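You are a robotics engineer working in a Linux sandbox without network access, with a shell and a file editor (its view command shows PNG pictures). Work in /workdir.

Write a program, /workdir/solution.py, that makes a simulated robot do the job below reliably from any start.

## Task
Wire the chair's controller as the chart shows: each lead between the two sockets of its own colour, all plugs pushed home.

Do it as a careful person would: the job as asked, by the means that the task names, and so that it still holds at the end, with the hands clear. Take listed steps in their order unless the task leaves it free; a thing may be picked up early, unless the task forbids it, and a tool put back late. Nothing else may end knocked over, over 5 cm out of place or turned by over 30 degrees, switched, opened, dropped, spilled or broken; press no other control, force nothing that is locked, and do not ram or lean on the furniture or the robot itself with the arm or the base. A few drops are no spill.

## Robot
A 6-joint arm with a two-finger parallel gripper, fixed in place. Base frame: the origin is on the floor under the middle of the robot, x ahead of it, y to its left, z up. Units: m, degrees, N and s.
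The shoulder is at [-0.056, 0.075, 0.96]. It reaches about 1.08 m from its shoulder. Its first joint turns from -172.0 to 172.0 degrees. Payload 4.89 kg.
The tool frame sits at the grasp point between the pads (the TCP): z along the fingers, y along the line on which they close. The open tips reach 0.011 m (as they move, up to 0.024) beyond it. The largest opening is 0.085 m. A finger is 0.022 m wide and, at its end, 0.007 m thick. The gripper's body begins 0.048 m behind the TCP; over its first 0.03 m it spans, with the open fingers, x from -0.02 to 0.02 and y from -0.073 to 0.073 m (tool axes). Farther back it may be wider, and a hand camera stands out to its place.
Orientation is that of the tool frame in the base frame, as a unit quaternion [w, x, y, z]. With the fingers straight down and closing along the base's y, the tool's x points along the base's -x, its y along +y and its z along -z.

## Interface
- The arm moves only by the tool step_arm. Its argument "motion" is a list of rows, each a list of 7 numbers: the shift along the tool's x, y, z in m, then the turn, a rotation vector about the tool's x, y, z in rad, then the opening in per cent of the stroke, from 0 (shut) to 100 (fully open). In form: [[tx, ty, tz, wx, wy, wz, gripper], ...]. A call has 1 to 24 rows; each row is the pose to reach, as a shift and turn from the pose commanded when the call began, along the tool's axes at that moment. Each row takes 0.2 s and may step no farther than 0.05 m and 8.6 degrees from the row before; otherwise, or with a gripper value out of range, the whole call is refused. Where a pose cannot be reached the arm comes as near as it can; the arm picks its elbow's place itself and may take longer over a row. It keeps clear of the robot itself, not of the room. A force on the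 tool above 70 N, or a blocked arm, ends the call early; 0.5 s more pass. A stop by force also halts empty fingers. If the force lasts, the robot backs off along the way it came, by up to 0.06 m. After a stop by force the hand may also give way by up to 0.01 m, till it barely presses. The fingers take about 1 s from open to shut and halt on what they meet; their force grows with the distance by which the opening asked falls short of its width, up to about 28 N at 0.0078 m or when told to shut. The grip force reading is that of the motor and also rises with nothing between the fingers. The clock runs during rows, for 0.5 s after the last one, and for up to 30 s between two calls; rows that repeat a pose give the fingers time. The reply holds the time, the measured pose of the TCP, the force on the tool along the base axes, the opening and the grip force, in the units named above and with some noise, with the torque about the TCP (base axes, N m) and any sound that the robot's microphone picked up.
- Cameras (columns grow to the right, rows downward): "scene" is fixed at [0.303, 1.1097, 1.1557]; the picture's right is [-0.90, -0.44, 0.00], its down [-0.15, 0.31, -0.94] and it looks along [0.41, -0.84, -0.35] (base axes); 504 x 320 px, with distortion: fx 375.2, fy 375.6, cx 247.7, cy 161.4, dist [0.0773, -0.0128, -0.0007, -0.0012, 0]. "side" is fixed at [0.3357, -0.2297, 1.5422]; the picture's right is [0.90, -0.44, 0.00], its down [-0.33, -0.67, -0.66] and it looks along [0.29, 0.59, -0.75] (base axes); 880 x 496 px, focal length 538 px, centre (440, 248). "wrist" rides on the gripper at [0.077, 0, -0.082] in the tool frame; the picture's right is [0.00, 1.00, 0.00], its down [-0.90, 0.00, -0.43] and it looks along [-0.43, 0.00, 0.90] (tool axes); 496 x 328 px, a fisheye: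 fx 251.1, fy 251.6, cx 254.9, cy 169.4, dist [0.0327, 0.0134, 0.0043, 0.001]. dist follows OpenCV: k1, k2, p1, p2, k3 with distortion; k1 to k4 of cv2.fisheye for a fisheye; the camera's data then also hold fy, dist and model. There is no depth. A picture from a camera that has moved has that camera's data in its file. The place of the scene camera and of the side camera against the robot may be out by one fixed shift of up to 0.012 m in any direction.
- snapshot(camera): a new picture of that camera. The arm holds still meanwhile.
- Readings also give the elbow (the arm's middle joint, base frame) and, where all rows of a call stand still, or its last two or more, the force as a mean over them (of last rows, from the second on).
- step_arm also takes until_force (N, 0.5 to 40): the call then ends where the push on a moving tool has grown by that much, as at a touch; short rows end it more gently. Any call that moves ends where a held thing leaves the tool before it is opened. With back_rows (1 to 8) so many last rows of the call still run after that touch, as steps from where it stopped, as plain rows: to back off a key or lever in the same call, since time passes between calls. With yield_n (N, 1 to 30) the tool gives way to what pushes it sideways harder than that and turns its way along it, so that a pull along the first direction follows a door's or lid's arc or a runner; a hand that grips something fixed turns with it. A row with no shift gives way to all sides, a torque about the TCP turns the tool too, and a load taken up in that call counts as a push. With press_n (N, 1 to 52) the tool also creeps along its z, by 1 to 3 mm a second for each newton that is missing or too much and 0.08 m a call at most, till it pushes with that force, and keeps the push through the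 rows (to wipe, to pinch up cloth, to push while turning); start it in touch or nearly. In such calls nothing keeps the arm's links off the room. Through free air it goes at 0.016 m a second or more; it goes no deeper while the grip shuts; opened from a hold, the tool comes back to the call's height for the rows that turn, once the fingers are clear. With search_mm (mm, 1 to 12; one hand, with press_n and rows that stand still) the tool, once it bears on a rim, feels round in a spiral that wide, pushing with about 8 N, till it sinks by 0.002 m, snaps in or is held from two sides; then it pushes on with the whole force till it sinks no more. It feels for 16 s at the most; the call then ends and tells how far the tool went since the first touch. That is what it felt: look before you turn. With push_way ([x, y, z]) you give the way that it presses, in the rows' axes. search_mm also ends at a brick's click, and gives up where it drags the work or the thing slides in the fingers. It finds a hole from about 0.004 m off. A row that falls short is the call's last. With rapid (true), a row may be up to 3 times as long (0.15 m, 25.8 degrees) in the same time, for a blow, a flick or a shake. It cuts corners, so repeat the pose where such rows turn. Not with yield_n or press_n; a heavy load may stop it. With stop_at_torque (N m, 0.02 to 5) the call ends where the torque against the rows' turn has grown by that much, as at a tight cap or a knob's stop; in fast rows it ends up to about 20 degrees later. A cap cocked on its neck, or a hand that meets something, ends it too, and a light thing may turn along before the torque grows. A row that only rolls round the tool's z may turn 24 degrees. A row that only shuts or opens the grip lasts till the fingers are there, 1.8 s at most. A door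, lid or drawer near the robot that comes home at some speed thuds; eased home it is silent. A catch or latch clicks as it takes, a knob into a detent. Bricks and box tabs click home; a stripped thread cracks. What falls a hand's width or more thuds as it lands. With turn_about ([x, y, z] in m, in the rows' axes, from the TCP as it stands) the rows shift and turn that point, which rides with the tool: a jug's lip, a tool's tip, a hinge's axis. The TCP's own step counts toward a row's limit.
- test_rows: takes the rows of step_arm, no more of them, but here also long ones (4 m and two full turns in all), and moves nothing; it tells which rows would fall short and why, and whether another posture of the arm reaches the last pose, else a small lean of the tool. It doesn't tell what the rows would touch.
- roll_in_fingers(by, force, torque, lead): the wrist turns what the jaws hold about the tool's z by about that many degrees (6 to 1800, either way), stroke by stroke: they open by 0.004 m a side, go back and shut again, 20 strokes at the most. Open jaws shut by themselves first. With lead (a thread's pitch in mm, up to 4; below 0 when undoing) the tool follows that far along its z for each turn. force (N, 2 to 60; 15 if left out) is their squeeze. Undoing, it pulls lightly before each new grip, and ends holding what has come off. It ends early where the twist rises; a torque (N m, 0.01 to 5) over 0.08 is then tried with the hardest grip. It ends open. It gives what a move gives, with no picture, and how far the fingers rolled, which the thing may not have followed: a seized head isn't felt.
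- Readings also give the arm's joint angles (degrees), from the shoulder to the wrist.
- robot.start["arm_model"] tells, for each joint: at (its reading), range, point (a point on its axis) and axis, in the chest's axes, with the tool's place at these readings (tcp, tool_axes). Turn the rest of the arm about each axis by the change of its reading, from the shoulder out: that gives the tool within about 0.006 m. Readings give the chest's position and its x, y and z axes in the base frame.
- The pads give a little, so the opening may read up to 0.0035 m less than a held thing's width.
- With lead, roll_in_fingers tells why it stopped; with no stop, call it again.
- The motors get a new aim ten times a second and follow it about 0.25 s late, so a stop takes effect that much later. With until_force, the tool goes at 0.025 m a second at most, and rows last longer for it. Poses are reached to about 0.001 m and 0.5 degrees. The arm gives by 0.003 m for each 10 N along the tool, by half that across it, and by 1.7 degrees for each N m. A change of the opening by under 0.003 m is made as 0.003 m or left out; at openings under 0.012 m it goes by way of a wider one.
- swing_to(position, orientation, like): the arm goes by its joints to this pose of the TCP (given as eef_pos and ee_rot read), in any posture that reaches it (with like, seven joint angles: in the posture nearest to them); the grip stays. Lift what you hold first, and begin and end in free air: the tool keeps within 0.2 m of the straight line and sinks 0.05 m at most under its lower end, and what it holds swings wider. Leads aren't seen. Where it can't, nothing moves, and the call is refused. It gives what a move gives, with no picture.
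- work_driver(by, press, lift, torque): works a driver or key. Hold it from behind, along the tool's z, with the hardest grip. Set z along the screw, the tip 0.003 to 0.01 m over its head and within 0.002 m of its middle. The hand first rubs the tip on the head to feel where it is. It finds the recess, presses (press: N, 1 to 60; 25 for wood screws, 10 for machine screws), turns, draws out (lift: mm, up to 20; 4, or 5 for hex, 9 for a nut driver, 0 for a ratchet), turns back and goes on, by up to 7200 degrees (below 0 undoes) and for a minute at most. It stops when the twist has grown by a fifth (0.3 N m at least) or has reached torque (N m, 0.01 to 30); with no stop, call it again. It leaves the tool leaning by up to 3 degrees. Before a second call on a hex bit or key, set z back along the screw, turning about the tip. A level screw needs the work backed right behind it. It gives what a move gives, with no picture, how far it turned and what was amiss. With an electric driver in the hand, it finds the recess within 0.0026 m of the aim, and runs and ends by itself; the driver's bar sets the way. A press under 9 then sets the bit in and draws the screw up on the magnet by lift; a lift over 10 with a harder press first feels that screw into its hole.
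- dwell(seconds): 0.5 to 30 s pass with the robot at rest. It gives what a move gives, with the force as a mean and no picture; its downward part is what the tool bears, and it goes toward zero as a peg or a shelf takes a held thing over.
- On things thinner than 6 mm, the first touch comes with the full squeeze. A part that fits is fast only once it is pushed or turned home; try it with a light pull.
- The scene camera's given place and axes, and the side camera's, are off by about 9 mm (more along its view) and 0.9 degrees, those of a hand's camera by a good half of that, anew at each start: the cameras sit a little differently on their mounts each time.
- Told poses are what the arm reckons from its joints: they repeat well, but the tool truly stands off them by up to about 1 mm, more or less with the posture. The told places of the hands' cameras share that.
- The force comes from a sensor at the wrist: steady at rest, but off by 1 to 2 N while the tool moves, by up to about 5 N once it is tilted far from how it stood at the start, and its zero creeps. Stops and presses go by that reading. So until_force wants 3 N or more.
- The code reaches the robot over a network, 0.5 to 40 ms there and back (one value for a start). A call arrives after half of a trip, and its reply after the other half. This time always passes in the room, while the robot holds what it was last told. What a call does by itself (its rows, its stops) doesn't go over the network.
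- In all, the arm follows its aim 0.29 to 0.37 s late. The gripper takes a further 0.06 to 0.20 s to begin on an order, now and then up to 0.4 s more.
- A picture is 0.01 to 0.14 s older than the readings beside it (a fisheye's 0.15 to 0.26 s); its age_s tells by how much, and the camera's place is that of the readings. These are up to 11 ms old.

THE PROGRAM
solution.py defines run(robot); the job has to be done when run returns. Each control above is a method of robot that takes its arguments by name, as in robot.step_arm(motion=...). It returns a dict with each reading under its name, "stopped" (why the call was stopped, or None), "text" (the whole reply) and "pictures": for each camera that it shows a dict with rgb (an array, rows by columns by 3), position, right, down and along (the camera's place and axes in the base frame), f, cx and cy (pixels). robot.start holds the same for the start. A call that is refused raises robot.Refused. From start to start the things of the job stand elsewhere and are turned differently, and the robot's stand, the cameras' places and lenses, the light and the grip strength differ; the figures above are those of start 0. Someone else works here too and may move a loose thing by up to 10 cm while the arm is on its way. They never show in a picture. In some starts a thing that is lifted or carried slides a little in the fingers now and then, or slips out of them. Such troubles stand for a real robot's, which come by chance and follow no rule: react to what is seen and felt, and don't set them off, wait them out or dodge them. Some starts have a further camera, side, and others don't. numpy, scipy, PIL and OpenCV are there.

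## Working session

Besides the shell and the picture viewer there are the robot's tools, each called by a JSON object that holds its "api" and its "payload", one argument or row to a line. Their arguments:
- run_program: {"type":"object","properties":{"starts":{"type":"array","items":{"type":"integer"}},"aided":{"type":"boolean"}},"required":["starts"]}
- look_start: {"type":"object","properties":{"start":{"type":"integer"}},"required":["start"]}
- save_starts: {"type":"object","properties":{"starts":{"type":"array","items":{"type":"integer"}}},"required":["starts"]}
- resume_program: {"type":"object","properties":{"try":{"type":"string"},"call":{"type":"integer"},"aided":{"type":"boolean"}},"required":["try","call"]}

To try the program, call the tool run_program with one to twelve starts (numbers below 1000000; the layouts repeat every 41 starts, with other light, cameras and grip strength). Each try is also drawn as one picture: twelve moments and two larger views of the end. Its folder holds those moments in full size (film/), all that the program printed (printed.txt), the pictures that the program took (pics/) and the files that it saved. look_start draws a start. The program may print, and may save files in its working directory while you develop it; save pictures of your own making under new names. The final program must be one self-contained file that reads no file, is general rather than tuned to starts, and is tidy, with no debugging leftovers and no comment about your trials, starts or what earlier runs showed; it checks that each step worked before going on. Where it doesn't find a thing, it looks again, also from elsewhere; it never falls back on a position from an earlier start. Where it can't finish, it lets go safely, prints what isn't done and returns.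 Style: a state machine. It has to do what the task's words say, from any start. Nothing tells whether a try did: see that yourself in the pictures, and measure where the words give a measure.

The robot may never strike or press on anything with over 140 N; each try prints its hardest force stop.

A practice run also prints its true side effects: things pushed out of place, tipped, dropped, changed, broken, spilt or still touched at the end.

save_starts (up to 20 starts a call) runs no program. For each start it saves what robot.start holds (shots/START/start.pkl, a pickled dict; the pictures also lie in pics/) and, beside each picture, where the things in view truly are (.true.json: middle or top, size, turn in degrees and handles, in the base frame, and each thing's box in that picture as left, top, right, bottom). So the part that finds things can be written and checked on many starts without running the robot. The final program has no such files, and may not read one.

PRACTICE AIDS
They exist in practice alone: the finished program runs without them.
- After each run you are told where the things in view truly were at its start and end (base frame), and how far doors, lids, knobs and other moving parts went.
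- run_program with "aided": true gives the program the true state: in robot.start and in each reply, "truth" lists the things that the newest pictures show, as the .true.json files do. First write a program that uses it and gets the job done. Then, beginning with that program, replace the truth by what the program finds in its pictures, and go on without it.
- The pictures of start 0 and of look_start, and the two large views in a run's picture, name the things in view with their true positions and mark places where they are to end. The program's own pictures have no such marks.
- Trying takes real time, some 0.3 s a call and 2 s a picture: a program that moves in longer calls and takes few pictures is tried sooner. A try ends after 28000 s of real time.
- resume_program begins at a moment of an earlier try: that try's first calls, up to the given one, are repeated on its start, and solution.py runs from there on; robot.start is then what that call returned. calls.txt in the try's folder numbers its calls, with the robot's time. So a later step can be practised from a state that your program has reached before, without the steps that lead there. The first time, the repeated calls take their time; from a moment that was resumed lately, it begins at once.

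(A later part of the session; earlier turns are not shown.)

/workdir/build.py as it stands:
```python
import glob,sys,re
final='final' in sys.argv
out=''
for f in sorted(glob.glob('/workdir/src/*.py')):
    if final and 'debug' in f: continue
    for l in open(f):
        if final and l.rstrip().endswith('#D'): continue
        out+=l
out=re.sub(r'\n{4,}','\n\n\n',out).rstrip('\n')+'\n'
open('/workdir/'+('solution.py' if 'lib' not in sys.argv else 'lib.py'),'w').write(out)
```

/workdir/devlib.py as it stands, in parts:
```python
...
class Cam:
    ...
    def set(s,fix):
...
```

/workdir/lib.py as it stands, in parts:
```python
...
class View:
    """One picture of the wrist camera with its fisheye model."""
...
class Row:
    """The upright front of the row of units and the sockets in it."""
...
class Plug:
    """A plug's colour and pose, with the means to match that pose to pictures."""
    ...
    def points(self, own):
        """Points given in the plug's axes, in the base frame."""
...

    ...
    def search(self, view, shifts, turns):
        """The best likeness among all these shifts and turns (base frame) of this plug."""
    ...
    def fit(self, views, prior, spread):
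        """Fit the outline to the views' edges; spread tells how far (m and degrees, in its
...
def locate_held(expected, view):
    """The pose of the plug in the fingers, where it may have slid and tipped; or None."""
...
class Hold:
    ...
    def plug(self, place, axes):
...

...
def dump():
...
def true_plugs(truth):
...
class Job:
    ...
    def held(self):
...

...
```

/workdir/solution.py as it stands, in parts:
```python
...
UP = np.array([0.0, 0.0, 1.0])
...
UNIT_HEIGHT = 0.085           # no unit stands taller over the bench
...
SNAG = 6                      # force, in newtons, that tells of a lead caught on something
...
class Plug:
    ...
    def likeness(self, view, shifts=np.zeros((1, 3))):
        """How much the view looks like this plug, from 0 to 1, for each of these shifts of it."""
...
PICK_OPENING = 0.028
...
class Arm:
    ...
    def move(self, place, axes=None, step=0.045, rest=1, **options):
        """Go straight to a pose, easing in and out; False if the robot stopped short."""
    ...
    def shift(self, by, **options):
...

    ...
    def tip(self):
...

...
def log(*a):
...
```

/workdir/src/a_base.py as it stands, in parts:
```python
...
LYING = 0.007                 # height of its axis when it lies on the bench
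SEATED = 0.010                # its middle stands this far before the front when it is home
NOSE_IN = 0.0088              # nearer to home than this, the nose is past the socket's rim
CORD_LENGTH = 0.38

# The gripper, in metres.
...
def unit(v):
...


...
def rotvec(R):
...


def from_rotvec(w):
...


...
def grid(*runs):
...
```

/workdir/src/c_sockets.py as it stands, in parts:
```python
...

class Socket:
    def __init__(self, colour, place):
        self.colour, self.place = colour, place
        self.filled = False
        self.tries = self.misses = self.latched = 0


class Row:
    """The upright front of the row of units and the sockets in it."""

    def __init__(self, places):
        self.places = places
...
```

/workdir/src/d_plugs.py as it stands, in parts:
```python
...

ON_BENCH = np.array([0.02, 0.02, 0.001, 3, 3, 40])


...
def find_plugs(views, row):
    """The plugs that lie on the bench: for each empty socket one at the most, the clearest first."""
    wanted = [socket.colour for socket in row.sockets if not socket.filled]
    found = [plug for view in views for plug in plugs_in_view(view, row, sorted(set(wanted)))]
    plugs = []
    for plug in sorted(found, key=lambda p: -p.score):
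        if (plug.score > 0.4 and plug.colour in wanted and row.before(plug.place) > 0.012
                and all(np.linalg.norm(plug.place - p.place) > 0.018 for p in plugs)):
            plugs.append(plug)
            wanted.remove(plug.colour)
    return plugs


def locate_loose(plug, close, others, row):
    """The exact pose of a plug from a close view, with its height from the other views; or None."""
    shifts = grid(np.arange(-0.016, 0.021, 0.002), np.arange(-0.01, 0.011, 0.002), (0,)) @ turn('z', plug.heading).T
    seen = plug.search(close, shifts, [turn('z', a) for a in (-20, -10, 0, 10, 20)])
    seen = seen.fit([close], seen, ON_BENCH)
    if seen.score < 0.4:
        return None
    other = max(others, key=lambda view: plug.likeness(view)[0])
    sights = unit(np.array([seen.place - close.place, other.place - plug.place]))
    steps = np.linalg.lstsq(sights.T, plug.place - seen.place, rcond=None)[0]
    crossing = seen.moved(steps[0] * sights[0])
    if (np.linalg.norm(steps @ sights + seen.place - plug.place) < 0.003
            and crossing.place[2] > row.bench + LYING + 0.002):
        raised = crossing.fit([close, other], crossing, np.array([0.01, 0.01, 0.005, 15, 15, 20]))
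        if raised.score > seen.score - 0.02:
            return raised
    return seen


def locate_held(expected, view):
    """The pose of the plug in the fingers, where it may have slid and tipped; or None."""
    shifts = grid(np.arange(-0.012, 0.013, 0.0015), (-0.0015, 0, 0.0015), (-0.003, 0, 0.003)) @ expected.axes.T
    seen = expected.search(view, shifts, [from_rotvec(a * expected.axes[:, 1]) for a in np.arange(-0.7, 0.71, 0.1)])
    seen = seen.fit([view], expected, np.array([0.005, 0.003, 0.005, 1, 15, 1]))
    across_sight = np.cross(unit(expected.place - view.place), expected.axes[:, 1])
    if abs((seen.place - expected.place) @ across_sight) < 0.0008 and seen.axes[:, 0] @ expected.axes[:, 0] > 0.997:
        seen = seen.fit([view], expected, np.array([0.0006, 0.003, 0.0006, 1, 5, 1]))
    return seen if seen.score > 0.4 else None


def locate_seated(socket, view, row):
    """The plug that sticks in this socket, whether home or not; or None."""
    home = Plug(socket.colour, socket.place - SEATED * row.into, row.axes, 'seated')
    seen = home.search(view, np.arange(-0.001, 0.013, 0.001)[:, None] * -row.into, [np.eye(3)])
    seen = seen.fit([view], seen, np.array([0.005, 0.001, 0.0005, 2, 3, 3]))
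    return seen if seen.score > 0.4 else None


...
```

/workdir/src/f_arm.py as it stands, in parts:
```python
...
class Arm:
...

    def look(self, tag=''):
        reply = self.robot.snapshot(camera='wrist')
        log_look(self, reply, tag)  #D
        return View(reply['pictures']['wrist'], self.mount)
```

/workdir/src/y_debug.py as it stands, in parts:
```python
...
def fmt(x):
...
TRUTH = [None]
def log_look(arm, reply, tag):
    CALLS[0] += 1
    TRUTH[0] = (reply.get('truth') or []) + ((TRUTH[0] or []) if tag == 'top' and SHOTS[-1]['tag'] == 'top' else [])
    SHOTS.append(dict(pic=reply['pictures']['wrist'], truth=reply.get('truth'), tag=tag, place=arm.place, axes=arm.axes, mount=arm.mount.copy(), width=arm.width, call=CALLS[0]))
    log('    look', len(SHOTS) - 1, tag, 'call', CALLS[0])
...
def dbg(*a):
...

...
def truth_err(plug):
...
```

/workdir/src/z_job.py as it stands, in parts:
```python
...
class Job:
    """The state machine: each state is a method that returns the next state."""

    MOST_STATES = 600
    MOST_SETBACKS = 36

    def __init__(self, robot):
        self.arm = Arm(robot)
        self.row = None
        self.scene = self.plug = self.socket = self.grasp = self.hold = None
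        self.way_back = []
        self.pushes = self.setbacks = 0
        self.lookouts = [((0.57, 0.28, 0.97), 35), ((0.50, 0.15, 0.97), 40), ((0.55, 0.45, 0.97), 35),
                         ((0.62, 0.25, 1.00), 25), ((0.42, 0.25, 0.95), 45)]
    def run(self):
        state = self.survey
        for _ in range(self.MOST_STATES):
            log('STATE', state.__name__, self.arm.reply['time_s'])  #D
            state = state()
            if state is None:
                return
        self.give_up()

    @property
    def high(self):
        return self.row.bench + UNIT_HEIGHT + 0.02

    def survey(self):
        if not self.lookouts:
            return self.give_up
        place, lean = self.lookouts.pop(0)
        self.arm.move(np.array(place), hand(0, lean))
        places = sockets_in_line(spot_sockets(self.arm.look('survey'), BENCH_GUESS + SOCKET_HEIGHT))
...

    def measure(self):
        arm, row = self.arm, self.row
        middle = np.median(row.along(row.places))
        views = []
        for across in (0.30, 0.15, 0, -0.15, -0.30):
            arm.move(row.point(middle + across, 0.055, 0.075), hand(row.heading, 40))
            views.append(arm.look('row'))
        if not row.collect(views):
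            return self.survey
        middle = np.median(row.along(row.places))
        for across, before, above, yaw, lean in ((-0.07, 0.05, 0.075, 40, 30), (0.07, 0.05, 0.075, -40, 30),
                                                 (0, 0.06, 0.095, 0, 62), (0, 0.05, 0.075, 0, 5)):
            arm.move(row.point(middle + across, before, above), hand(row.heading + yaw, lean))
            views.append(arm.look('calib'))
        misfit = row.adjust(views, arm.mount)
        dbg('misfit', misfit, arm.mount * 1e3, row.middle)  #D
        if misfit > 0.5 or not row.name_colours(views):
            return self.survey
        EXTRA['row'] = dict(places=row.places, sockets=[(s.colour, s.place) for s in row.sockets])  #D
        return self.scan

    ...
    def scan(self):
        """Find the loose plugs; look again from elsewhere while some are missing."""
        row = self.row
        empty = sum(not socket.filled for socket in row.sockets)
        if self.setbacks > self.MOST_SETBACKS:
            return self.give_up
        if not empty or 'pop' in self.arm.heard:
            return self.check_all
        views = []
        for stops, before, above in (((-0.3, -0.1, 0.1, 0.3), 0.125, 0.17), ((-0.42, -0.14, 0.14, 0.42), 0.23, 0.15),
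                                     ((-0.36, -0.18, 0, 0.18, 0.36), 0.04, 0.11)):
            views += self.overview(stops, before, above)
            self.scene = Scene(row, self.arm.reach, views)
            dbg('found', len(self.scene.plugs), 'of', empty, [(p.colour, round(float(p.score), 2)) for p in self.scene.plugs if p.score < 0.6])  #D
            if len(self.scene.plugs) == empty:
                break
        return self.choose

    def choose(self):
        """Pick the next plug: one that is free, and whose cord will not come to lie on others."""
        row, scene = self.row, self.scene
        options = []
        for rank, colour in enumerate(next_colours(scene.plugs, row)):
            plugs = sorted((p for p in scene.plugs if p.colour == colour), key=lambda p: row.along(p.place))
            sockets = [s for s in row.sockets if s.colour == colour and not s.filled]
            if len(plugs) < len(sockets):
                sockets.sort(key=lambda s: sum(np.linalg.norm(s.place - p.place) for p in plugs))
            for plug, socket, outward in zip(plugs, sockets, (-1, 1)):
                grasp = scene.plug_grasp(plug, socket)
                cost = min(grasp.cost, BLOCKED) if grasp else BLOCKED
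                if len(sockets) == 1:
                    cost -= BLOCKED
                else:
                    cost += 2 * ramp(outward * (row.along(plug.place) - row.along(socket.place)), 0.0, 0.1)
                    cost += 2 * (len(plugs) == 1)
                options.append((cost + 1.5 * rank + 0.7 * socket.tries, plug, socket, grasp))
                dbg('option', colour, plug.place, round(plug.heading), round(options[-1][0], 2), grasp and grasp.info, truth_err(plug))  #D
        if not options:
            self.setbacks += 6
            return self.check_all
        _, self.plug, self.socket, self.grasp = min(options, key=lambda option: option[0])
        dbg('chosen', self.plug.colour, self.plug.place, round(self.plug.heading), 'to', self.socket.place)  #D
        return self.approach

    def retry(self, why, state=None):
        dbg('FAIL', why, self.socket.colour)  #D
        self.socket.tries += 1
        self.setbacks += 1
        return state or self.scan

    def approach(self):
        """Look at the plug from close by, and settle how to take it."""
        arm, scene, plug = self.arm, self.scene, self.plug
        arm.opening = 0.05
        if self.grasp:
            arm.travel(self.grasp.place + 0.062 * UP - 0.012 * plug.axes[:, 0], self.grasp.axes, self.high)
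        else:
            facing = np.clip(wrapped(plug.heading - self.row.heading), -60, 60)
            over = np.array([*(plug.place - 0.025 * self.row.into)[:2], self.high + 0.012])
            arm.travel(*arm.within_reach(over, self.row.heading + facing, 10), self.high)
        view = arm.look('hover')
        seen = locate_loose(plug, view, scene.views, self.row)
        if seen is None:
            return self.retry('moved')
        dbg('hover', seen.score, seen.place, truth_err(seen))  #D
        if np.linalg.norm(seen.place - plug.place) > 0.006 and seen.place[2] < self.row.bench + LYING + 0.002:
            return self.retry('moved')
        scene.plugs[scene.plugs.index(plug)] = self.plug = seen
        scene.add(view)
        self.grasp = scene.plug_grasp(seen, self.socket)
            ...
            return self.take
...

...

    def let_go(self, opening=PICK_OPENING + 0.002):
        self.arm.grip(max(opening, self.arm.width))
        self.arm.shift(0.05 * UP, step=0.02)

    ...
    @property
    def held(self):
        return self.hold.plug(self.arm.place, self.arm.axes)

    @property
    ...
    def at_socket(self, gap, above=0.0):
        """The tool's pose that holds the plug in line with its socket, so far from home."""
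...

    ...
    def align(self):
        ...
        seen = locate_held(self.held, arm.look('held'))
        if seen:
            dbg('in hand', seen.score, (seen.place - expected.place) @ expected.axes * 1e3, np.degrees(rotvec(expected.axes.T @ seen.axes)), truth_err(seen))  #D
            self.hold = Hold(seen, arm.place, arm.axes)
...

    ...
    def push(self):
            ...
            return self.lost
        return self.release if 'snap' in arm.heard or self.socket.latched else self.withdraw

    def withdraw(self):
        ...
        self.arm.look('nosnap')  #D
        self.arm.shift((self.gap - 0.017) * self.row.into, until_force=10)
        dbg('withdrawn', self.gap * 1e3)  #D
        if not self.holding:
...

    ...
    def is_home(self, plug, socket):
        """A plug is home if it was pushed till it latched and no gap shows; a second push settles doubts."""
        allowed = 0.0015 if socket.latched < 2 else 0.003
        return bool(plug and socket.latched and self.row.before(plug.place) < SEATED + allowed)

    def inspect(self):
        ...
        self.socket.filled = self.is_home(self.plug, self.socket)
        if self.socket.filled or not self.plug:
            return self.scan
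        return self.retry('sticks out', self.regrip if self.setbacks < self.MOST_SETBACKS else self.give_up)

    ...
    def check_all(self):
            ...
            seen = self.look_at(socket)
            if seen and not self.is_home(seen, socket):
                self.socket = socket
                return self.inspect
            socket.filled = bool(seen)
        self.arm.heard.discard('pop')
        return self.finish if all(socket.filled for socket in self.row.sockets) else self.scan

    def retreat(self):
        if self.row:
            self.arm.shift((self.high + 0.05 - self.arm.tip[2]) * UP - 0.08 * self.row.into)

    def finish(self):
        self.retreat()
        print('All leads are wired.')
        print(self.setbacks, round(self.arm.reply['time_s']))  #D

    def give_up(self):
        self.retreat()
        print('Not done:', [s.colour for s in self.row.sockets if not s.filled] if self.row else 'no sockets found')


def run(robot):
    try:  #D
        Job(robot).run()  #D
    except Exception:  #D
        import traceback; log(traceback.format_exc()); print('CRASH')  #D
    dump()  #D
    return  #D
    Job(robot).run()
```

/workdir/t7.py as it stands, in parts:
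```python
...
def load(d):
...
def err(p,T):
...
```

```bash
cd /workdir && cat t15.py; cat t7.py; cat stress.py; grep -n -B25 -A25 'look 34 ' runs/013_start15/log.txt | cut -c1-220
```

```text
from t7 import *
import glob,os
def cases(runs):
    out=[]
    for d in sorted(sum([glob.glob('runs/%s_start*'%a) for a in runs],[])):
        D=pickle.load(open(d+'/shots.pkl','rb')); S=D['shots']
        row=Row(D['extra']['row']['places'])
        for k,s in enumerate(S):
            if s['tag']=='held' and S[k-1]['tag']!='nosnap':
                c,p=min(D['extra']['row']['sockets'],key=lambda x:abs(x[1][1]-s['place'][1]))
                out.append((d,k,s,c,p,row))
    return out
if __name__=='__main__':
    if len(sys.argv)>1: pickle.dump([(d,k,s,c,p,r.places) for d,k,s,c,p,r in cases(sys.argv[1:])],open('tmp/held.pkl','wb'))
    R={}; ims=[]
    for d,k,s,c,p,places in pickle.load(open('tmp/held.pkl','rb')):
        row=Row(places); v=View(s['pic'],s['mount']); T=true_plugs(s['truth'])
        e=Plug(c,p-(SEATED+0.017)*row.into,row.axes,'held')
        f=locate_held(e,v)
        er=err(f,T) if f else np.full(6,np.nan)
        R.setdefault(c,[]).append([f.score if f else np.nan,*er[[0,2,4]]])
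        if not f or f.score<0.55 or abs(er[2])>1.5 or abs(er[4])>2.5:
            print(d,k,c,f and round(f.score,2),er.round(1),'tip',err(e,T)[[0,2,4]].round(1))
            px=tuple(map(float,v.project(e.place)+[0,-10]))
            ims+=[cv2.getRectSubPix(x,(90,110),px) for x in (v.image,255*np.stack([v.maps['white'],v.maps[e.inks[0]],v.maps[e.inks[2]]],-1).astype(np.float32))]
    for c,r in R.items(): r=np.array(r); print(c,len(r),np.nanmean(r,0).round(2),np.nanstd(r,0).round(2))
    sheet(ims,'tmp/a.png',8,scale=2)
from lib import *
import pickle,time,sys
from devlib import sheet
def load(d):
    D=pickle.load(open(d+'/shots.pkl','rb')); S=D['shots']
    V=[]
    for s in S:
        v=View(s['pic'],s['mount']); v.s=s; v.T=true_plugs(s['truth']); V.append(v)
    return D,V
def err(p,T):
    T=[t for t in T if t.colour==p.colour]
    if not T: return np.full(6,999.)
    t=min(T,key=lambda t:np.linalg.norm(t.place-p.place))
    return np.r_[(p.place-t.place)@t.axes*1e3,np.degrees(rotvec(t.axes.T@p.axes))]
if __name__=='__main__':
    D,V=load('runs/008_start1')
    row=Row(D['extra']['row']['places'])
    tops=[v for v in V if v.s['tag']=='top']
    for k in (0,3,27,45):
        t=time.time(); P=find_plugs(tops[k:k+3],row); T=sum([v.T for v in tops[k:k+3]],[])
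        print('scan',k,round(time.time()-t,1),len(set(tuple(t.place) for t in T if t.place[2]<0.77)))
        for p in P: print('  ',p.colour,round(p.score,2),p.place.round(3),err(p,T).round(1))

class Messy(Job):
    drops = [(80, 20), (0, 150), (-85, -100)]
    def carry(self):
        if not self.drops or self.socket.tries:
            return super().carry()
        arm = self.arm
        roll, yaw = self.drops[0]; self.drops = self.drops[1:]
        here = self.held.place
        there = self.row.point(self.row.along(here), 0.15, 0.085 if roll else 0.03)
        arm.shift(0.10 * UP)
        R = turn('z', yaw) @ turn('x', roll) @ hand(0, 0 if abs(yaw) > 60 else 20)
        arm.move(there + 0.03 * UP, R); arm.move(there, R, until_force=8)
        arm.grip(0.05)
        if roll:
            arm.shift(-0.05 * R[:, 2] + 0.01 * UP)
        arm.shift(0.06 * UP); arm.move(arm.place, hand(0, 10))
        dbg('DROPPED', self.plug.colour, roll, yaw)
        return self.retry('dropped')
Job = Messy
175-  # option yellow [0.6566 0.2165 0.7464] 153 3.7 {'along': -0.005, 'lean': 20, 'yaw': 0, 'roll': 0, 'low': 0.0, 'high': 0.0} err [ 1.   1.1 -0.5][ 0.2 -1.8  0.4]
176-  # option yellow [0.7176 0.2715 0.7464] 68 5. {'along': -0.005, 'lean': 20, 'yaw': 0, 'roll': 0, 'low': 0.07, 'high': 0.0} err [-0.6  0.2 -0.6][-0.1  0.6 -0.5]
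177-  # option red [0.6524 0.2988 0.7463] -5 4.5 {'along': -0.005, 'lean': 20, 'yaw': 0, 'roll': 0, 'low': 0.0, 'high': 0.0} err [-0.6 -0.3 -0.7][ 0.2 -0.   0.4]
178-  # option red [0.6615 0.4027 0.7463] -5 5.55 {'along': -0.005, 'lean': 20, 'yaw': 0, 'roll': 0, 'low': 0.0, 'high': 0.07} err [-0.4 -0.4 -0.7][0.1 0.4 0.4]
179-  # option blue [0.6863 0.4448 0.7463] -7 6. {'along': -0.005, 'lean': 20, 'yaw': 0, 'roll': 0, 'low': 0.0, 'high': 0.0} err [-0.5 -1.3 -0.7][-1.  -0.  -0.4]
180-  # option blue [0.6987 0.5489 0.7463] -6 6.28 {'along': -0.005, 'lean': 20, 'yaw': 0, 'roll': 0, 'low': 0.0, 'high': 0.0} err [-1.2 -0.3 -0.7][ 0.8 -0.2  0.7]
181-  # chosen white [0.6629 0.0116 0.7463] 42 to [ 0.8093 -0.15    0.7817]
182-STATE approach 157.9
183-    mv 98 t 166.5 [0.6458, -0.0054, 0.8663] err [ 1.4 -0.   0.2] [ 0.2 -0.2  0.2] F [ 0.  -0.9 -0.6] w 0.05  
184-    mv 99 t 167.7 [0.6447, -0.0052, 0.8321] err [ 0.3  0.2 -0.2] [ 0.  -0.1  0.2] F [ 0.2 -0.7  0.1] w 0.05  
185-    look 32 hover call 100
186-  # hover 0.8515 [0.6633 0.0134 0.7469] err [ 0.5  0.  -0.1][-0.1  0.5 -0.1]
187-  # grasp (np.float64(0.0), {'along': -0.005, 'lean': 20, 'yaw': 0, 'roll': 0, 'low': 0.0, 'high': 0.0})
188-STATE take 167.7
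189-    mv 101 t 169.3 [0.6534, 0.0036, 0.8271] err [-0.3 -0.8  0. ] [-0.2  0.3 -0.1] F [-0.2 -1.1 -0.4] w 0.0281  
190-    mv 102 t 170.7 [0.6542, 0.0045, 0.8217] err [0.5 0.1 0. ] [ 0.2 -0.1 -0.1] F [-0.2 -1.1 -0.3] w 0.0281  
191-    mv 103 t 173.8 [0.6538, 0.0037, 0.7668] err [ 0.1 -0.7  0.1] [ 0.2 -0.1 -0.1] F [-0.6 -0.4 -0.4] w 0.0281 {'until_force': 5} 
192-  # short [ 0.0945 -0.7217  0.1454]
193-    mv 104 t 175.4 [0.6538, 0.0038, 0.7668] err [0.  0.1 0. ] [-0.4  0.4 -0. ] F [-0.1 -0.5 -0.4] w 0.02  
194-    look 33 grip call 105
195-STATE carry 175.4
196-    mv 106 t 178.5 [0.6454, 0.004, 0.8265] err [-0.4  0.2 -0.1] [ 0.  -0.1 -0. ] F [ 0. -1. -1.] w 0.02 {'until_force': 6} 
197-    mv 107 t 186.8 [0.7587, -0.1492, 0.8269] err [0.7 0.9 0.2] [-0.3 -0.2  0.4] F [-0.5 -0.6 -0.3] w 0.02 {'until_force': 6} 
198-    mv 108 t 188.5 [0.7691, -0.1504, 0.8014] err [ 0.1 -0.4 -0.3] [ 0.5 -0.1 -0.2] F [-0.6 -0.3 -0.2] w 0.02 {'until_force': 6} 
199-STATE align 188.5
200:    look 34 held call 109
201-  # in hand 0.5441 [4.8782 0.3191 1.6663] [-0.0958 13.4026  0.0309] err [4.3 0.  1. ][ 0.4 13.3 -0.1]
202-    mv 110 t 190.2 [0.762, -0.1503, 0.7961] err [-0.4  0.1  0.8] [-0.1  0.1  0.1] F [-0.5 -0.5 -1.2] w 0.02  
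203-STATE insert 190.2
204-    mv 111 t 191.8 [0.7751, -0.1496, 0.7942] err [-4.3  0.8 -1.1] [-0.1  0.6 -0. ] F [-0.2 -1.6 -1.7] w 0.02 {'until_force': 12} ["stopped in row 3: the force on the tool changed by as much as was asked; the commande
205-  # probe gap 2.4473 set()
206-STATE push 191.8
207-    mv 112 t 193.2 [0.7774, -0.1498, 0.7943] err [-11.1  -0.2   0.1] [0.1 1.  0. ] F [-1.2  0.8  0.8] w 0.02 {'until_force': 32} ["stopped in row 3: the force on the tool changed by as much as was asked; the commande
208-  # push gap 0.3878 set() [-1.2  0.8  0.8]
209-STATE withdraw 193.2
210-    look 35 nosnap call 113
211-    mv 114 t 194.2 [0.7756, -0.1498, 0.794] err [14.8  0.  -0.3] [ 0.   0.3 -0.1] F [-6.3  0.  -0.2] w 0.02 {'until_force': 10} ["stopped in row 2: the force on the tool changed by as much as was asked; the commanded
212-  # withdrawn 2.2701
213-STATE release 194.2
214-    mv 115 t 195.4 [0.7756, -0.1498, 0.794] err [0.7 0.  0. ] [-0.  -0.1 -0. ] F [-5.2 -0.4 -0.2] w 0.02  
215-    mv 116 t 197.3 [0.7756, -0.1498, 0.7939] err [ 0.   0.  -0.1] [-0.  -0.1 -0. ] F [-1.  -0.2 -0.6] w 0.03  
216-    mv 117 t 198.9 [0.7764, -0.1499, 0.8439] err [ 0.8 -0.1 -0. ] [0. 0. 0.] F [-0.5 -0.6 -1.1] w 0.03  
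217-STATE inspect 198.9
218-    mv 118 t 200. [0.7766, -0.1498, 0.8487] err [ 0.2  0.1 -0.4] [0. 0. 0.] F [-0.8 -0.9 -0.7] w 0.05  
219-    mv 119 t 201.6 [0.7733, -0.1498, 0.8572] err [-1.   0.2  0.5] [-0.1 -0.   0. ] F [ 0.4 -0.9 -0.6] w 0.05  
220-    look 36 seat call 120
221-  # seat white None
222-    mv 121 t 203.5 [0.7798, -0.1676, 0.8562] err [ 0.7 -0.1 -0.5] [-0.2 -0.2 -0.1] F [ 0.2 -0.5 -0.5] w 0.05  
223-    look 37 seat call 122
224-  # seat white None
225-    mv 123 t 206.2 [0.7789, -0.1323, 0.8573] err [-0.1  0.2  0.6] [0.2 0.2 0.1] F [ 0.3 -0.9 -0.4] w 0.05  
```

```bash
cd /workdir && python3 build.py lib && cat > t17.py <<'EOF'
from t7 import *
rng=np.random.default_rng(0)
C=pickle.load(open('tmp/held.pkl','rb'))
print(len(C))
bad=0;n=0;R=[]
only=sys.argv[1:] 
for d,k,s,c,p,places in C:
    if only and c not in only: continue
    row=Row(places); v=View(s['pic'],s['mount']); T=true_plugs(s['truth'])
    for j in range(6):
        e=Plug(c,p-(SEATED+0.017)*row.into+rng.normal(0,0.0005,3),from_rotvec(rng.normal(0,0.005,3))@row.axes,'held')
        f=locate_held(e,v); n+=1
        er=err(f,T) if f else np.full(6,np.nan)
        # error at the nose
        if f:
            t=min([t for t in T if t.colour==c],key=lambda t:np.linalg.norm(t.place-f.place))
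            nose=(f.points(np.array([0.02,0,0]))-t.points(np.array([0.02,0,0])))*1e3
            R.append([*nose,er[4],f.score])
        if not f or abs(nose[2])>1.6 or abs(er[4])>3.5:
            bad+=1; print(d,k,c,f and round(f.score,2),er.round(1),'nose',nose.round(1),'tip',err(e,T)[[0,2,4]].round(1))
R=np.array(R); print(bad,n,R.mean(0).round(2),R.std(0).round(2))
EOF
time python3 t17.py
```

```text
199
runs/010_start0 80 blue 0.88 [ 0.4  0.2  1.  -0.6 -1.6  0.1] nose [0.4 0.3 1.6] tip [ 0.3  0.9 -1.3]
runs/011_start3 50 red 0.87 [ 1.6  0.4 -2.  -0.2 -0.3 -0. ] nose [ 1.6  0.4 -1.9] tip [ 1.4 -2.4  0.7]
runs/011_start4 63 yellow None [nan nan nan nan nan nan] nose [0.3 1.3 0.1] tip [-0.2  1.9  0.1]
runs/011_start4 63 yellow None [nan nan nan nan nan nan] nose [-0.3  1.   1. ] tip [ 1.3  1.3 -0.1]
runs/011_start4 198 white 0.72 [-1.2  0.5  1.6 -0.  -0.   0. ] nose [-1.2  0.5  1.6] tip [ 1.5  1.9 -0.4]
runs/011_start4 198 white 0.73 [-1.3  0.5  1.7  0.1  0.   0.3] nose [-1.3  0.6  1.7] tip [ 0.8  1.6 -0.2]
runs/011_start4 198 white 0.72 [-1.2  0.5  1.6  0.1 -0.   0.1] nose [-1.2  0.5  1.6] tip [1.2 1.5 0.1]
runs/011_start4 198 white 0.72 [-1.3  0.5  1.6 -0.2  0.   0.1] nose [-1.3  0.6  1.6] tip [ 0.7  1.3 -0.2]
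runs/011_start7 73 white 0.9 [-1.7  0.9  1.6  0.  -0.3 -0.2] nose [-1.7  0.8  1.7] tip [ 0.1 -0.7  0.2]
runs/011_start7 73 white 0.89 [-1.7  0.9  1.6  0.  -0.3 -0. ] nose [-1.7  0.9  1.7] tip [-0.  -0.2 -0.1]
runs/012_start11 48 green 0.85 [ 0.4  0.5  1.4  0.6 -1.   0.2] nose [0.4 0.5 1.7] tip [ 0.1  0.9 -1.2]
runs/012_start11 48 green 0.85 [ 0.5  0.4  1.3  0.1 -1.  -0. ] nose [0.6 0.4 1.7] tip [ 0.2  0.9 -1.4]
runs/012_start11 98 blue 0.93 [-0.9  0.9  1.4 -0.  -0.8 -0. ] nose [-0.9  0.9  1.7] tip [-1.   1.3 -0.7]
13 1194 [0.68 0.33 0.19 0.07 0.88] [4.03 0.64 0.64 0.7  0.09]
real	0m58.286s
user	0m58.379s
sys	0m0.096s
```

```bash
cd /workdir && grep -c "shaded" solution.py lib.py; ls runs/013_start15 | head; diff <(sed -n '/^def locate_held/,/^def locate_seated/p' solution.py) <(sed -n '/^def locate_held/,/^def locate_seated/p' lib.py); python3 - <<'EOF'
from t7 import *
C=pickle.load(open('tmp/held.pkl','rb'))
print([(d,k,c) for d,k,s,c,p,_ in C if '013_start15' in d])
for d,k,s,c,p,places in C:
    row=Row(places); v=View(s['pic'],s['mount']); T=true_plugs(s['truth'])
    e=Plug(c,p-(SEATED+0.017)*row.into,row.axes,'held')
    f=locate_held(e,v)
    if not f: print(d,k,c,None); continue
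    t=min([t for t in T if t.colour==c],key=lambda t:np.linalg.norm(t.place-f.place))
    if t.axes[0,0]<0.8 or (d,k)==('runs/013_start15',34): print(d,k,c,f.score,t.axes[:,0],err(f,T).round(1))
EOF
```

```text
solution.py:3
lib.py:3
calls.txt
film
film.png
log.txt
pics
printed.txt
shots.pkl
solution.py
[('runs/013_start15', 34, 'white'), ('runs/013_start15', 45, 'white'), ('runs/013_start15', 53, 'white'), ('runs/013_start15', 63, 'yellow'), ('runs/013_start15', 71, 'yellow'), ('runs/013_start15', 79, 'red'), ('runs/013_start15', 87, 'red'), ('runs/013_start15', 95, 'blue'), ('runs/013_start15', 103, 'blue'), ('runs/013_start15', 117, 'green'), ('runs/013_start15', 131, 'green')]
runs/013_start15 34 white 0.67238796 [1. 0. 0.] [-0.8 -0.5 -0.6  0.  -0.  -0.1]
runs/013_start17 28 white 0.8223658 [-1.0000000e+00  1.2246468e-16  0.0000000e+00] [ 6.0e-01 -2.0e-01  7.0e-01  5.0e-01  1.0e-01  1.8e+02]
runs/013_start17 181 white 0.77853763 [-0.9998477   0.01745241  0.        ] [   1.6   -0.2    1.4    0.5    0.3 -179.1]
```

```bash
cd /workdir && diff runs/013_start15/solution.py solution.py | head -40; python3 - <<'EOF'
from t7 import *
C=pickle.load(open('tmp/held.pkl','rb'))
d,k,s,c,p,places=[x for x in C if x[:2]==('runs/013_start15',34)][0]
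row=Row(places); v=View(s['pic'],s['mount']); T=true_plugs(s['truth'])
t=min([t for t in T if t.colour==c],key=lambda t:np.linalg.norm(t.place-p))
e=Plug(c,t.place+np.array([-0.58,-0.32,-0.67])*1e-3,t.axes@from_rotvec(np.radians([0.5,-0.1,-0.13])),'held')
f=locate_held(e,v); print(f.score,err(f,T).round(1), e.likeness(v))
EOF
```

```text
0.6324563 [ 4.8  0.   0.3  0.5  8.3 -0.1] [0.68248653]
```

```bash
cd /workdir && cat > t18.py <<'EOF'
from t7 import *
rng=np.random.default_rng(0)
C=pickle.load(open('tmp/held.pkl','rb'))
out=[]
for d,k,s,c,p,places in C:
    row=Row(places); v=View(s['pic'],s['mount']); T=true_plugs(s['truth'])
    for j in range(8 if c=='white' else 3):
        e=Plug(c,p-(SEATED+0.017)*row.into+rng.normal(0,0.0006,3),from_rotvec(rng.normal(0,0.006,3))@row.axes,'held')
        t=min([t for t in T if t.colour==c],key=lambda t:np.linalg.norm(t.place-e.place))
        if t.axes[0,0]<0: continue
        shifts = grid(np.arange(-0.012, 0.013, 0.0015), (-0.0015, 0, 0.0015), (-0.003, 0, 0.003)) @ e.axes.T
        s0 = e.search(v, shifts, [from_rotvec(a * e.axes[:, 1]) for a in np.arange(-0.7, 0.71, 0.1)])
        loose = s0.fit([v], e, np.array([0.005, 0.003, 0.005, 1, 15, 1]))
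        tight = loose.fit([v], e, np.array([0.0006, 0.003, 0.0006, 1, 5, 1]))
        stay = e.fit([v], e, np.array([0.0006, 0.003, 0.0006, 1, 5, 1]))
        stayloose = stay.fit([v], e, np.array([0.005, 0.003, 0.005, 1, 15, 1]))
        ac = np.cross(unit(e.place - v.place), e.axes[:, 1])
        def rec(f):
            nose=(f.points(np.array([0.02,0,0]))-t.points(np.array([0.02,0,0])))*1e3
            return [f.score,*nose,np.degrees(rotvec(t.axes.T@f.axes))[1],(f.place-e.place)@ac*1e3,np.degrees(np.arccos(min(f.axes[:,0]@e.axes[:,0],1))),np.linalg.norm(f.place-e.place)*1e3]
        e.score=e.likeness(v)[0]
        out.append((d,k,c,[rec(f) for f in (e,s0,loose,tight,stay,stayloose)]))
pickle.dump(out,open('tmp/t18.pkl','wb'))
EOF
time python3 t18.py; cat > t19.py <<'EOF'
import pickle,numpy as np
O=pickle.load(open('tmp/t18.pkl','rb')); A=np.array([o[3] for o in O])
e,s0,loose,tight,stay,sl=[A[:,i] for i in range(6)]
def rep(n,f):
    bad=(abs(f[:,3])>1.8)|(abs(f[:,4])>3.5)|(abs(f[:,1])>3)
    print(n,'bad',bad.sum(),'of',len(f),'sd',f[:,1:5].std(0).round(2),'max',abs(f[:,1:5]).max(0).round(1),sorted(set((O[i][0][5:],O[i][1],O[i][2]) for i in np.where(bad)[0]))[:6])
def pick(c,a,b): return np.where(c[:,None],a,b)
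near=(abs(loose[:,5])<0.8)&(loose[:,6]<4.4)
cur=pick(near,tight,loose)
rep('exp',e);rep('cur',cur)
for m in (0,0.03,0.05,0.1): rep('m%.2f'%m,pick(cur[:,0]>stay[:,0]+m,cur,stay))
near2=(abs(sl[:,5])<0.8)&(sl[:,6]<4.4)
loc=pick(near2,stay,sl)
for m in (0,0.03,0.05,0.1): rep('loc m%.2f'%m,pick(cur[:,0]>loc[:,0]+m,cur,loc))
slid=(abs(e[:,3])>2.5)|(abs(e[:,4])>4)|(abs(e[:,1])>3)
print('slid',slid.sum()); print(np.c_[e[slid][:,[1,3,4]],cur[slid,0],stay[slid,0],loc[slid,0]].round(2)[::3])
EOF
python3 t19.py
```

```text
exp bad 89 of 796 sd [1.19 0.85 1.14 2.51] max [ 4.8  2.9  8.6 24.5] [('010_start1', 43, 'green'), ('010_start1', 78, 'blue'), ('011_start2', 22, 'green'), ('011_start2', 70, 'blue'), ('011_start3', 15, 'green'), ('011_start3', 22, 'green')]
cur bad 14 of 796 sd [1.05 0.66 0.68 0.7 ] max [3.9 2.2 3.6 3.7] [('011_start4', 63, 'yellow'), ('012_start10', 90, 'blue'), ('012_start11', 72, 'white'), ('012_start11', 82, 'white'), ('012_start12', 24, 'yellow'), ('012_start8', 97, 'white')]
m0.00 bad 13 of 796 sd [1.05 0.66 0.65 0.7 ] max [3.9 2.2 2.3 2.8] [('012_start11', 72, 'white'), ('012_start12', 24, 'yellow'), ('012_start8', 97, 'white'), ('013_start15', 53, 'white')]
m0.03 bad 12 of 796 sd [1.08 0.66 0.65 0.7 ] max [3.9 2.2 1.8 2.8] [('012_start12', 24, 'yellow'), ('012_start8', 97, 'white'), ('012_start9', 79, 'white'), ('013_start15', 53, 'white')]
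m0.05 bad 12 of 796 sd [1.08 0.66 0.65 0.7 ] max [3.9 2.2 1.8 2.8] [('012_start12', 24, 'yellow'), ('012_start8', 97, 'white'), ('012_start9', 79, 'white'), ('013_start15', 53, 'white')]
m0.10 bad 21 of 796 sd [1.07 0.66 0.73 0.85] max [3.9 2.2 4.4 6.7] [('010_start1', 78, 'blue'), ('011_start4', 56, 'white'), ('011_start6', 29, 'white'), ('012_start12', 24, 'yellow'), ('012_start8', 97, 'white'), ('012_start9', 79, 'white')]
loc m0.00 bad 13 of 796 sd [1.05 0.66 0.67 0.69] max [3.9 2.2 2.4 2.5] [('012_start11', 72, 'white'), ('012_start11', 82, 'white'), ('012_start12', 24, 'yellow'), ('012_start8', 97, 'white'), ('013_start15', 53, 'white')]
loc m0.03 bad 12 of 796 sd [1.05 0.66 0.67 0.69] max [3.9 2.2 2.4 2.5] [('012_start11', 72, 'white'), ('012_start11', 82, 'white'), ('012_start12', 24, 'yellow'), ('012_start8', 97, 'white'), ('013_start15', 53, 'white')]
loc m0.05 bad 12 of 796 sd [1.05 0.66 0.67 0.69] max [3.9 2.2 2.4 2.5] [('012_start11', 72, 'white'), ('012_start11', 82, 'white'), ('012_start12', 24, 'yellow'), ('012_start8', 97, 'white'), ('013_start15', 53, 'white')]
loc m0.10 bad 20 of 796 sd [1.05 0.66 0.74 0.83] max [3.9 2.2 5.3 6.6] [('010_start1', 78, 'blue'), ('011_start4', 56, 'white'), ('011_start6', 29, 'white'), ('012_start11', 72, 'white'), ('012_start11', 82, 'white'), ('012_start12', 24, 'yellow')]
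slid 45
[[  0.7   -2.13   4.02   0.98   0.98   0.99]
 [  1.69  -5.5   13.45   0.88   0.58   0.58]
 [ -1.02  -3.27   5.17   0.96   0.46   0.96]
 [  0.43  -5.18  19.81   0.98   0.63   0.63]
 [  1.1    0.98   4.28   0.8    0.82   0.8 ]
 [ -0.85  -8.57  24.11   0.97   0.61   0.64]
 [ -3.44  -3.11   0.15   0.92   0.42   0.39]
 [  2.5    1.25 -15.23   0.94   0.45   0.46]
 [  3.03  -1.49  -0.35   0.84   0.84   0.84]
 [  3.08  -0.06  -0.97   0.81   0.81   0.81]
 [ -4.44   0.2   -0.26   0.73   0.36   0.57]
 [ -4.7    0.31   0.59   0.74   0.5    0.74]
 [  3.29   0.81  -0.08   0.8    0.8    0.79]
 [ -3.94   0.49   2.36   0.7    0.7    0.7 ]
 [  1.61   1.37  -7.15   0.76   0.76   0.76]]
real	0m57.915s
user	0m57.885s
sys	0m0.192s
```

```bash
cd /workdir && python3 - <<'EOF'
import re
def sub(f,a,b,n=1):
    s=open(f).read(); assert s.count(a)>=1,(f,a); 
    if n==1: assert s.count(a)==1,(f,a,s.count(a))
    open(f,'w').write(s.replace(a,b))
d='src/d_plugs.py'
s=open(d).read()
i=s.index('def locate_held'); j=s.index('def locate_seated')
s=s[:i]+'''def locate_held(expected, view):
    """The pose of the plug in the fingers, where it may have slid and tipped; or None."""
    shifts = grid(np.arange(-0.012, 0.013, 0.0015), (-0.0015, 0, 0.0015), (-0.003, 0, 0.003)) @ expected.axes.T
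    tips = [from_rotvec(angle * expected.axes[:, 1]) for angle in np.arange(-0.7, 0.71, 0.1)]
    slid = expected.search(view, shifts, tips).fit([view], expected, SLID)
    across_sight = np.cross(unit(expected.place - view.place), expected.axes[:, 1])
    if abs((slid.place - expected.place) @ across_sight) < 0.0008 and slid.axes[:, 0] @ expected.axes[:, 0] > 0.997:
        slid = slid.fit([view], expected, HELD_FAST)
    stayed = expected.fit([view], expected, HELD_FAST)
    seen = slid if slid.score > stayed.score + 0.03 else stayed
    return seen if seen.score > RECOGNISED else None


'''+s[j:]
s=s.replace('''ON_BENCH = np.array([0.02, 0.02, 0.001, 3, 3, 40])
''','''RECOGNISED = 0.4              # likeness from which a plug counts as seen

# How far a plug may be from where it is expected: m along and degrees about its own axes.
ON_BENCH = np.array([0.02, 0.02, 0.001, 3, 3, 40])
ON_CORDS = np.array([0.01, 0.01, 0.005, 15, 15, 20])
HELD_FAST = np.array([0.0006, 0.003, 0.0006, 1, 5, 1])
SLID = np.array([0.005, 0.003, 0.005, 1, 15, 1])
IN_SOCKET = np.array([0.005, 0.001, 0.0005, 2, 3, 3])
''')
s=s.replace("np.array([0.01, 0.01, 0.005, 15, 15, 20]))\n","ON_CORDS)\n").replace("seen, np.array([0.005, 0.001, 0.0005, 2, 3, 3]))","seen, IN_SOCKET)")
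s=s.replace("plug.score > 0.4 and","plug.score > RECOGNISED and").replace("seen.score < 0.4:","seen.score < RECOGNISED:").replace("seen.score > 0.4 else","seen.score > RECOGNISED else")
open(d,'w').write(s)

z='src/z_job.py'
s=open(z).read()
s=re.sub(r"(self\.)?arm\.look\('(\w+)'\)  #D",lambda m:"peek(self.arm, '%s')  #D"%m.group(2),s)
s=re.sub(r"\.look\('\w+'\)",".look()",s)
s=re.sub(r"self\.retry\('[a-z ]+', ","self.retry(",s)
s=re.sub(r"self\.retry\('[a-z ]+'\)","self.retry()",s)
open(z,'w').write(s)
sub(z,'''    def retry(self, why, state=None):
        dbg('FAIL', why, self.socket.colour)  #D
''','''    def retry(self, state=None):
        """Count a setback, and go on with this state or with a fresh look at the bench."""
        dbg('FAIL', caller(), self.socket.colour)  #D
''')
sub(z,'''        if seen is None:
            return self.retry()
        dbg('hover', seen.score, seen.place, truth_err(seen))  #D
        if np.linalg.norm(seen.place - plug.place) > 0.006 and seen.place[2] < self.row.bench + LYING + 0.002:
            return self.retry()
        scene.plugs[scene.plugs.index(plug)] = self.plug = seen
''','''        dbg('hover', seen and (round(float(seen.score), 2), fmt(seen.place), truth_err(seen)))  #D
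        moved = not seen or (np.linalg.norm(seen.place - plug.place) > 0.006
                             and seen.place[2] < self.row.bench + LYING + 0.002)
        if moved and self.socket.doubts < 2:
            self.socket.doubts += 1
            return self.retry()
        self.socket.doubts = 0
        if not seen:
            return self.pull_out
        scene.plugs[scene.plugs.index(plug)] = self.plug = seen
''')
sub('src/c_sockets.py','''class Socket:
    def __init__(self, colour, place):
        self.colour, self.place = colour, place
        self.filled = False
        self.tries = self.misses = self.latched = 0
''','''class Socket:
    """A socket, and how the work on it has gone so far."""

    def __init__(self, colour, place):
        self.colour, self.place = colour, place
        self.filled = False
        self.tries = 0        # setbacks of any kind
        self.doubts = 0       # close looks that did not find the plug where it was expected
        self.misses = 0       # grasps of the plug that were of no use
        self.latched = 0      # firm pushes since it latched
''')
sub(z,'''        return self.release if 'snap' in arm.heard or self.socket.latched else self.withdraw
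''','''        home = 'snap' in arm.heard or self.socket.latched or (self.pushes > 2 and self.gap < HOME_GAP)
        return self.release if home else self.withdraw
''')
sub(z,"until_force=10)\n        dbg('withdrawn'","until_force=22)\n        dbg('withdrawn'")
sub(z,"allowed = 0.0015 if socket.latched < 2 else 0.003","allowed = HOME_GAP if socket.latched < 2 else 2 * HOME_GAP")
sub('src/a_base.py',"CORD_LENGTH = 0.38\n","HOME_GAP = 0.0015             # a gap that the camera can tell from none\nCORD_LENGTH = 0.38\n")
sub('src/f_arm.py',"    def look(self, tag=''):\n","    def look(self):\n")
sub('src/f_arm.py',"log_look(self, reply, tag)  #D","log_look(self, reply, caller())  #D")
y='src/y_debug.py'
sub(y,"def log_look(arm, reply, tag):\n","""def caller():
    import sys
    n = sys._getframe(2).f_code.co_name
    return dict(overview='top', approach='hover', align='held', look_at='seat').get(n, n)
def peek(arm, tag):
    if PEEK: log_look(arm, arm.robot.snapshot(camera='wrist'), tag)
PEEK = True
def log_look(arm, reply, tag):
""")
EOF
grep -n "retry\|peek" src/z_job.py
```

```text
118:    def retry(self, state=None):
142:            return self.retry()
174:            return self.retry()
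179:            peek(self.arm, 'cord')  #D
185:        return self.retry()
195:                peek(self.arm, 'grip')  #D
197:        peek(self.arm, 'badgrip')  #D
200:        return self.retry()
259:            peek(self.arm, 'rim')  #D
281:        peek(self.arm, 'nosnap')  #D
293:        peek(self.arm, 'putdown')  #D
300:        return self.retry()
304:        peek(self.arm, 'lost')  #D
307:        return self.retry(self.inspect if near else self.scan)
345:        return self.retry(self.regrip if self.setbacks < self.MOST_SETBACKS else self.give_up)
```

```bash
cd /workdir && python3 - <<'EOF'
def sub(f,a,b):
    s=open(f).read(); assert s.count(a)==1,(f,a,s.count(a))
    open(f,'w').write(s.replace(a,b))
z='src/z_job.py'
sub(z,'''    """The state machine: each state is a method that returns the next state."""

    MOST_STATES = 600
    MOST_SETBACKS = 36
''','''    """The state machine: each state is a method that returns the next state, or None at the end.

    Once:           survey > measure
    For each plug:  scan > choose > approach > take > carry > align > insert > push > release > inspect
    At the end:     check_all > finish
    After trouble:  pull_out, withdraw, put_down, lost, regrip, give_up
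    """

    MOST_SETBACKS = 36
''')
sub(z,'''        state = self.survey
        for _ in range(self.MOST_STATES):
            log('STATE', state.__name__, self.arm.reply['time_s'])  #D
            state = state()
            if state is None:
                return
        self.give_up()

    @property
    def high(self):
        return self.row.bench + UNIT_HEIGHT + 0.02

    def survey(self):
''','''        state = self.survey
        try:
            while state:
                log('STATE', state.__name__, self.arm.reply['time_s'])  #D
                state = state()
        except self.arm.robot.Refused:
            log('REFUSED')  #D
            self.give_up()

    @property
    def high(self):
        """The height at which the fingertips pass over everything."""
        return self.row.bench + UNIT_HEIGHT + 0.02

    def survey(self):
        """Find the row of sockets from afar, trying one lookout after another."""
''')
sub(z,'''    def measure(self):
''','''    def measure(self):
        """See the sockets from close by and from several sides: their exact places and their colours."""
''')
sub(z,'''        if self.setbacks > self.MOST_SETBACKS:
            return self.give_up
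        if not empty or 'pop' in self.arm.heard:
            return self.check_all
''','''        if not empty or 'pop' in self.arm.heard:
            return self.check_all
        if self.setbacks > self.MOST_SETBACKS:
            return self.give_up
''')
sub(z,'''    def let_go(self, opening=PICK_OPENING + 0.002):
''','''    def let_go(self, opening=PICK_OPENING + 0.002):
        """Open the fingers just enough, and rise."""
''')
sub(z,'''    def held(self):
''','''    def held(self):
        """The plug in the fingers, where it is now."""
''')
sub(z,'''        seen = locate_held(self.held, arm.look())
        if seen:
''','''        seen = locate_held(self.held, arm.look())
        if not seen:
            arm.move(*self.at_socket(0.028, 0.015), until_force=SNAG)
            seen = locate_held(self.held, arm.look())
            arm.move(*self.at_socket(0.017), until_force=SNAG)
            dbg('FAIL unseen in hand', bool(seen))  #D
''' .replace("            seen = locate_held(self.held, arm.look())\n            arm.move(*self.at_socket(0.017), until_force=SNAG)\n","            seen = locate_held(self.held, arm.look())\n")+'''        if seen:
''')
sub(z,'''        if self.socket.filled or not self.plug:
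            return self.scan
''','''        if self.socket.filled:
            return self.scan
        if not self.plug:
            return self.retry()
''')
sub(z,'''                self.socket = socket
                return self.inspect
''','''                self.socket = socket
                return self.retry(self.inspect if self.setbacks < self.MOST_SETBACKS else self.give_up)
''')
s=open(z).read()
i=s.index("    def retreat(self):"); j=s.index("def run(robot):")
s=s[:i]+'''    def retreat(self):
        """Take the hand up and back, clear of the work."""
        self.arm.shift((self.high + 0.05 - self.arm.tip[2]) * UP - 0.08 * self.row.into)

    def finish(self):
        self.retreat()
        print('All leads are wired.')
        print(self.setbacks, round(self.arm.reply['time_s']))  #D

    def give_up(self):
        """Set down whatever is held, rise clear and tell what is left to do."""
        if not (self.row and self.row.sockets):
            print('Not done: the sockets were not found, so no lead is wired.')
            return
        if self.arm.opening == 0:
            self.arm.shift((self.row.bench - self.arm.tip[2]) * UP, until_force=4)
            self.let_go()
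        self.retreat()
        left = [s.colour for s in self.row.sockets if not s.filled or s is self.socket]
        print('Not done: no plug is surely home in these sockets:', ', '.join(left))


'''+s[j:]
open(z,'w').write(s)
EOF
sed -n '/def align/,/def insert/p' src/z_job.py; python3 build.py final; awk 'length>120{print FILENAME": "FNR": "length}' solution.py; python3 -m pyflakes solution.py 2>&1 | head
```

```text
    def align(self):
        """See how the plug sits in the fingers, and line it up with the socket."""
        arm = self.arm
        expected = self.held  #D
        seen = locate_held(self.held, arm.look())
        if not seen:
            arm.move(*self.at_socket(0.028, 0.015), until_force=SNAG)
            seen = locate_held(self.held, arm.look())
            dbg('FAIL unseen in hand', bool(seen))  #D
        if seen:
            dbg('in hand', seen.score, (seen.place - expected.place) @ expected.axes * 1e3, np.degrees(rotvec(expected.axes.T @ seen.axes)), truth_err(seen))  #D
            self.hold = Hold(seen, arm.place, arm.axes)
        if not self.scene.fit_for(self.hold, self.socket):
            return self.put_down
        arm.move(*self.at_socket(0.015), rest=2)
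        return self.insert if self.holding else self.lost

    def insert(self):
solution.py: 648: 124
solution.py: 749: 121
solution.py: 780: 125
solution.py: 1194: 123
solution.py: 1316: 126
python3.13: No module named pyflakes
```

```bash
cd /workdir && python3 - <<'EOF'
def sub(f,a,b):
    s=open(f).read(); assert s.count(a)==1,(f,a,s.count(a))
    open(f,'w').write(s.replace(a,b))
z='src/z_job.py'
sub(z,'''        if not empty or 'pop' in self.arm.heard:
            return self.check_all
        if self.setbacks > self.MOST_SETBACKS:
            return self.give_up
''','''        if 'pop' in self.arm.heard:     # some plug has been pulled out of its socket
            self.arm.heard.discard('pop')
            for socket in row.sockets:
                socket.latched = min(socket.latched, 1)
            return self.check_all
        if not empty:
            return self.check_all
''')
sub(z,'''            self.setbacks += 6
            return self.check_all
''','''            return self.retry(self.check_all, weight=6)
''')
sub(z,'''    def retry(self, state=None):
        """Count a setback, and go on with this state or with a fresh look at the bench."""
        dbg('FAIL', caller(), self.socket.colour)  #D
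        self.socket.tries += 1
        self.setbacks += 1
        return state or self.scan
''','''    def retry(self, state=None, weight=1):
        """Count a setback, and go on with this state or with a fresh look at the bench."""
        dbg('FAIL', caller(), self.socket and self.socket.colour)  #D
        if self.socket:
            self.socket.tries += 1
        self.setbacks += weight
        return self.give_up if self.setbacks > self.MOST_SETBACKS else state or self.scan
''')
sub(z,'''        if self.socket.filled:
            return self.scan
        if not self.plug:
            return self.retry()
        return self.retry(self.regrip if self.setbacks < self.MOST_SETBACKS else self.give_up)
''','''        if self.socket.filled:
            return self.scan
        return self.retry(self.regrip if self.plug else self.scan)
''')
sub(z,'''            if seen and not self.is_home(seen, socket):
                self.socket = socket
                return self.retry(self.inspect if self.setbacks < self.MOST_SETBACKS else self.give_up)
            socket.filled = bool(seen)
        self.arm.heard.discard('pop')
''','''            socket.filled = self.is_home(seen, socket)
            if seen and not socket.filled:
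                self.socket = socket
                return self.retry(self.inspect)
''')
sub(z,'''        left = [s.colour for s in self.row.sockets if not s.filled or s is self.socket]
''','''        left = [socket.colour for socket in self.row.sockets if not socket.filled]
''')
EOF
python3 build.py final; awk 'length>120{print FNR": "$0}' solution.py; wc solution.py
```

```text
648:         ends = paths[:, -1] - 0.005 * np.c_[np.cos(slope) * np.cos(heading), np.cos(slope) * np.sin(heading), np.sin(slope)]
749:                 gaps.append(box_distance((swept - other.place) @ other.axes, BODY + [[-0.01, 0, 0], [0.01, 0, 0]]).min())
780:             for lean, yaw, roll in itertools.product((20, 14, 26, 32, 37, 41), (0, -12, 12, -24, 24), (0, -10, 10, -18, 18)):
1197:         if self.scene.cords_at(plug.place, plug.heading, (0.006, 0.026), (-0.016, 0.017), ALOFT, plug.other_colours) > 0.2:
1317:             grasp = Grasp(plug.place - 0.007 * row.into, hand(row.heading, lean), plug.place[2] - LYING + 0.001, PICK_OPENING)
 1362  8078 66839 solution.py
```

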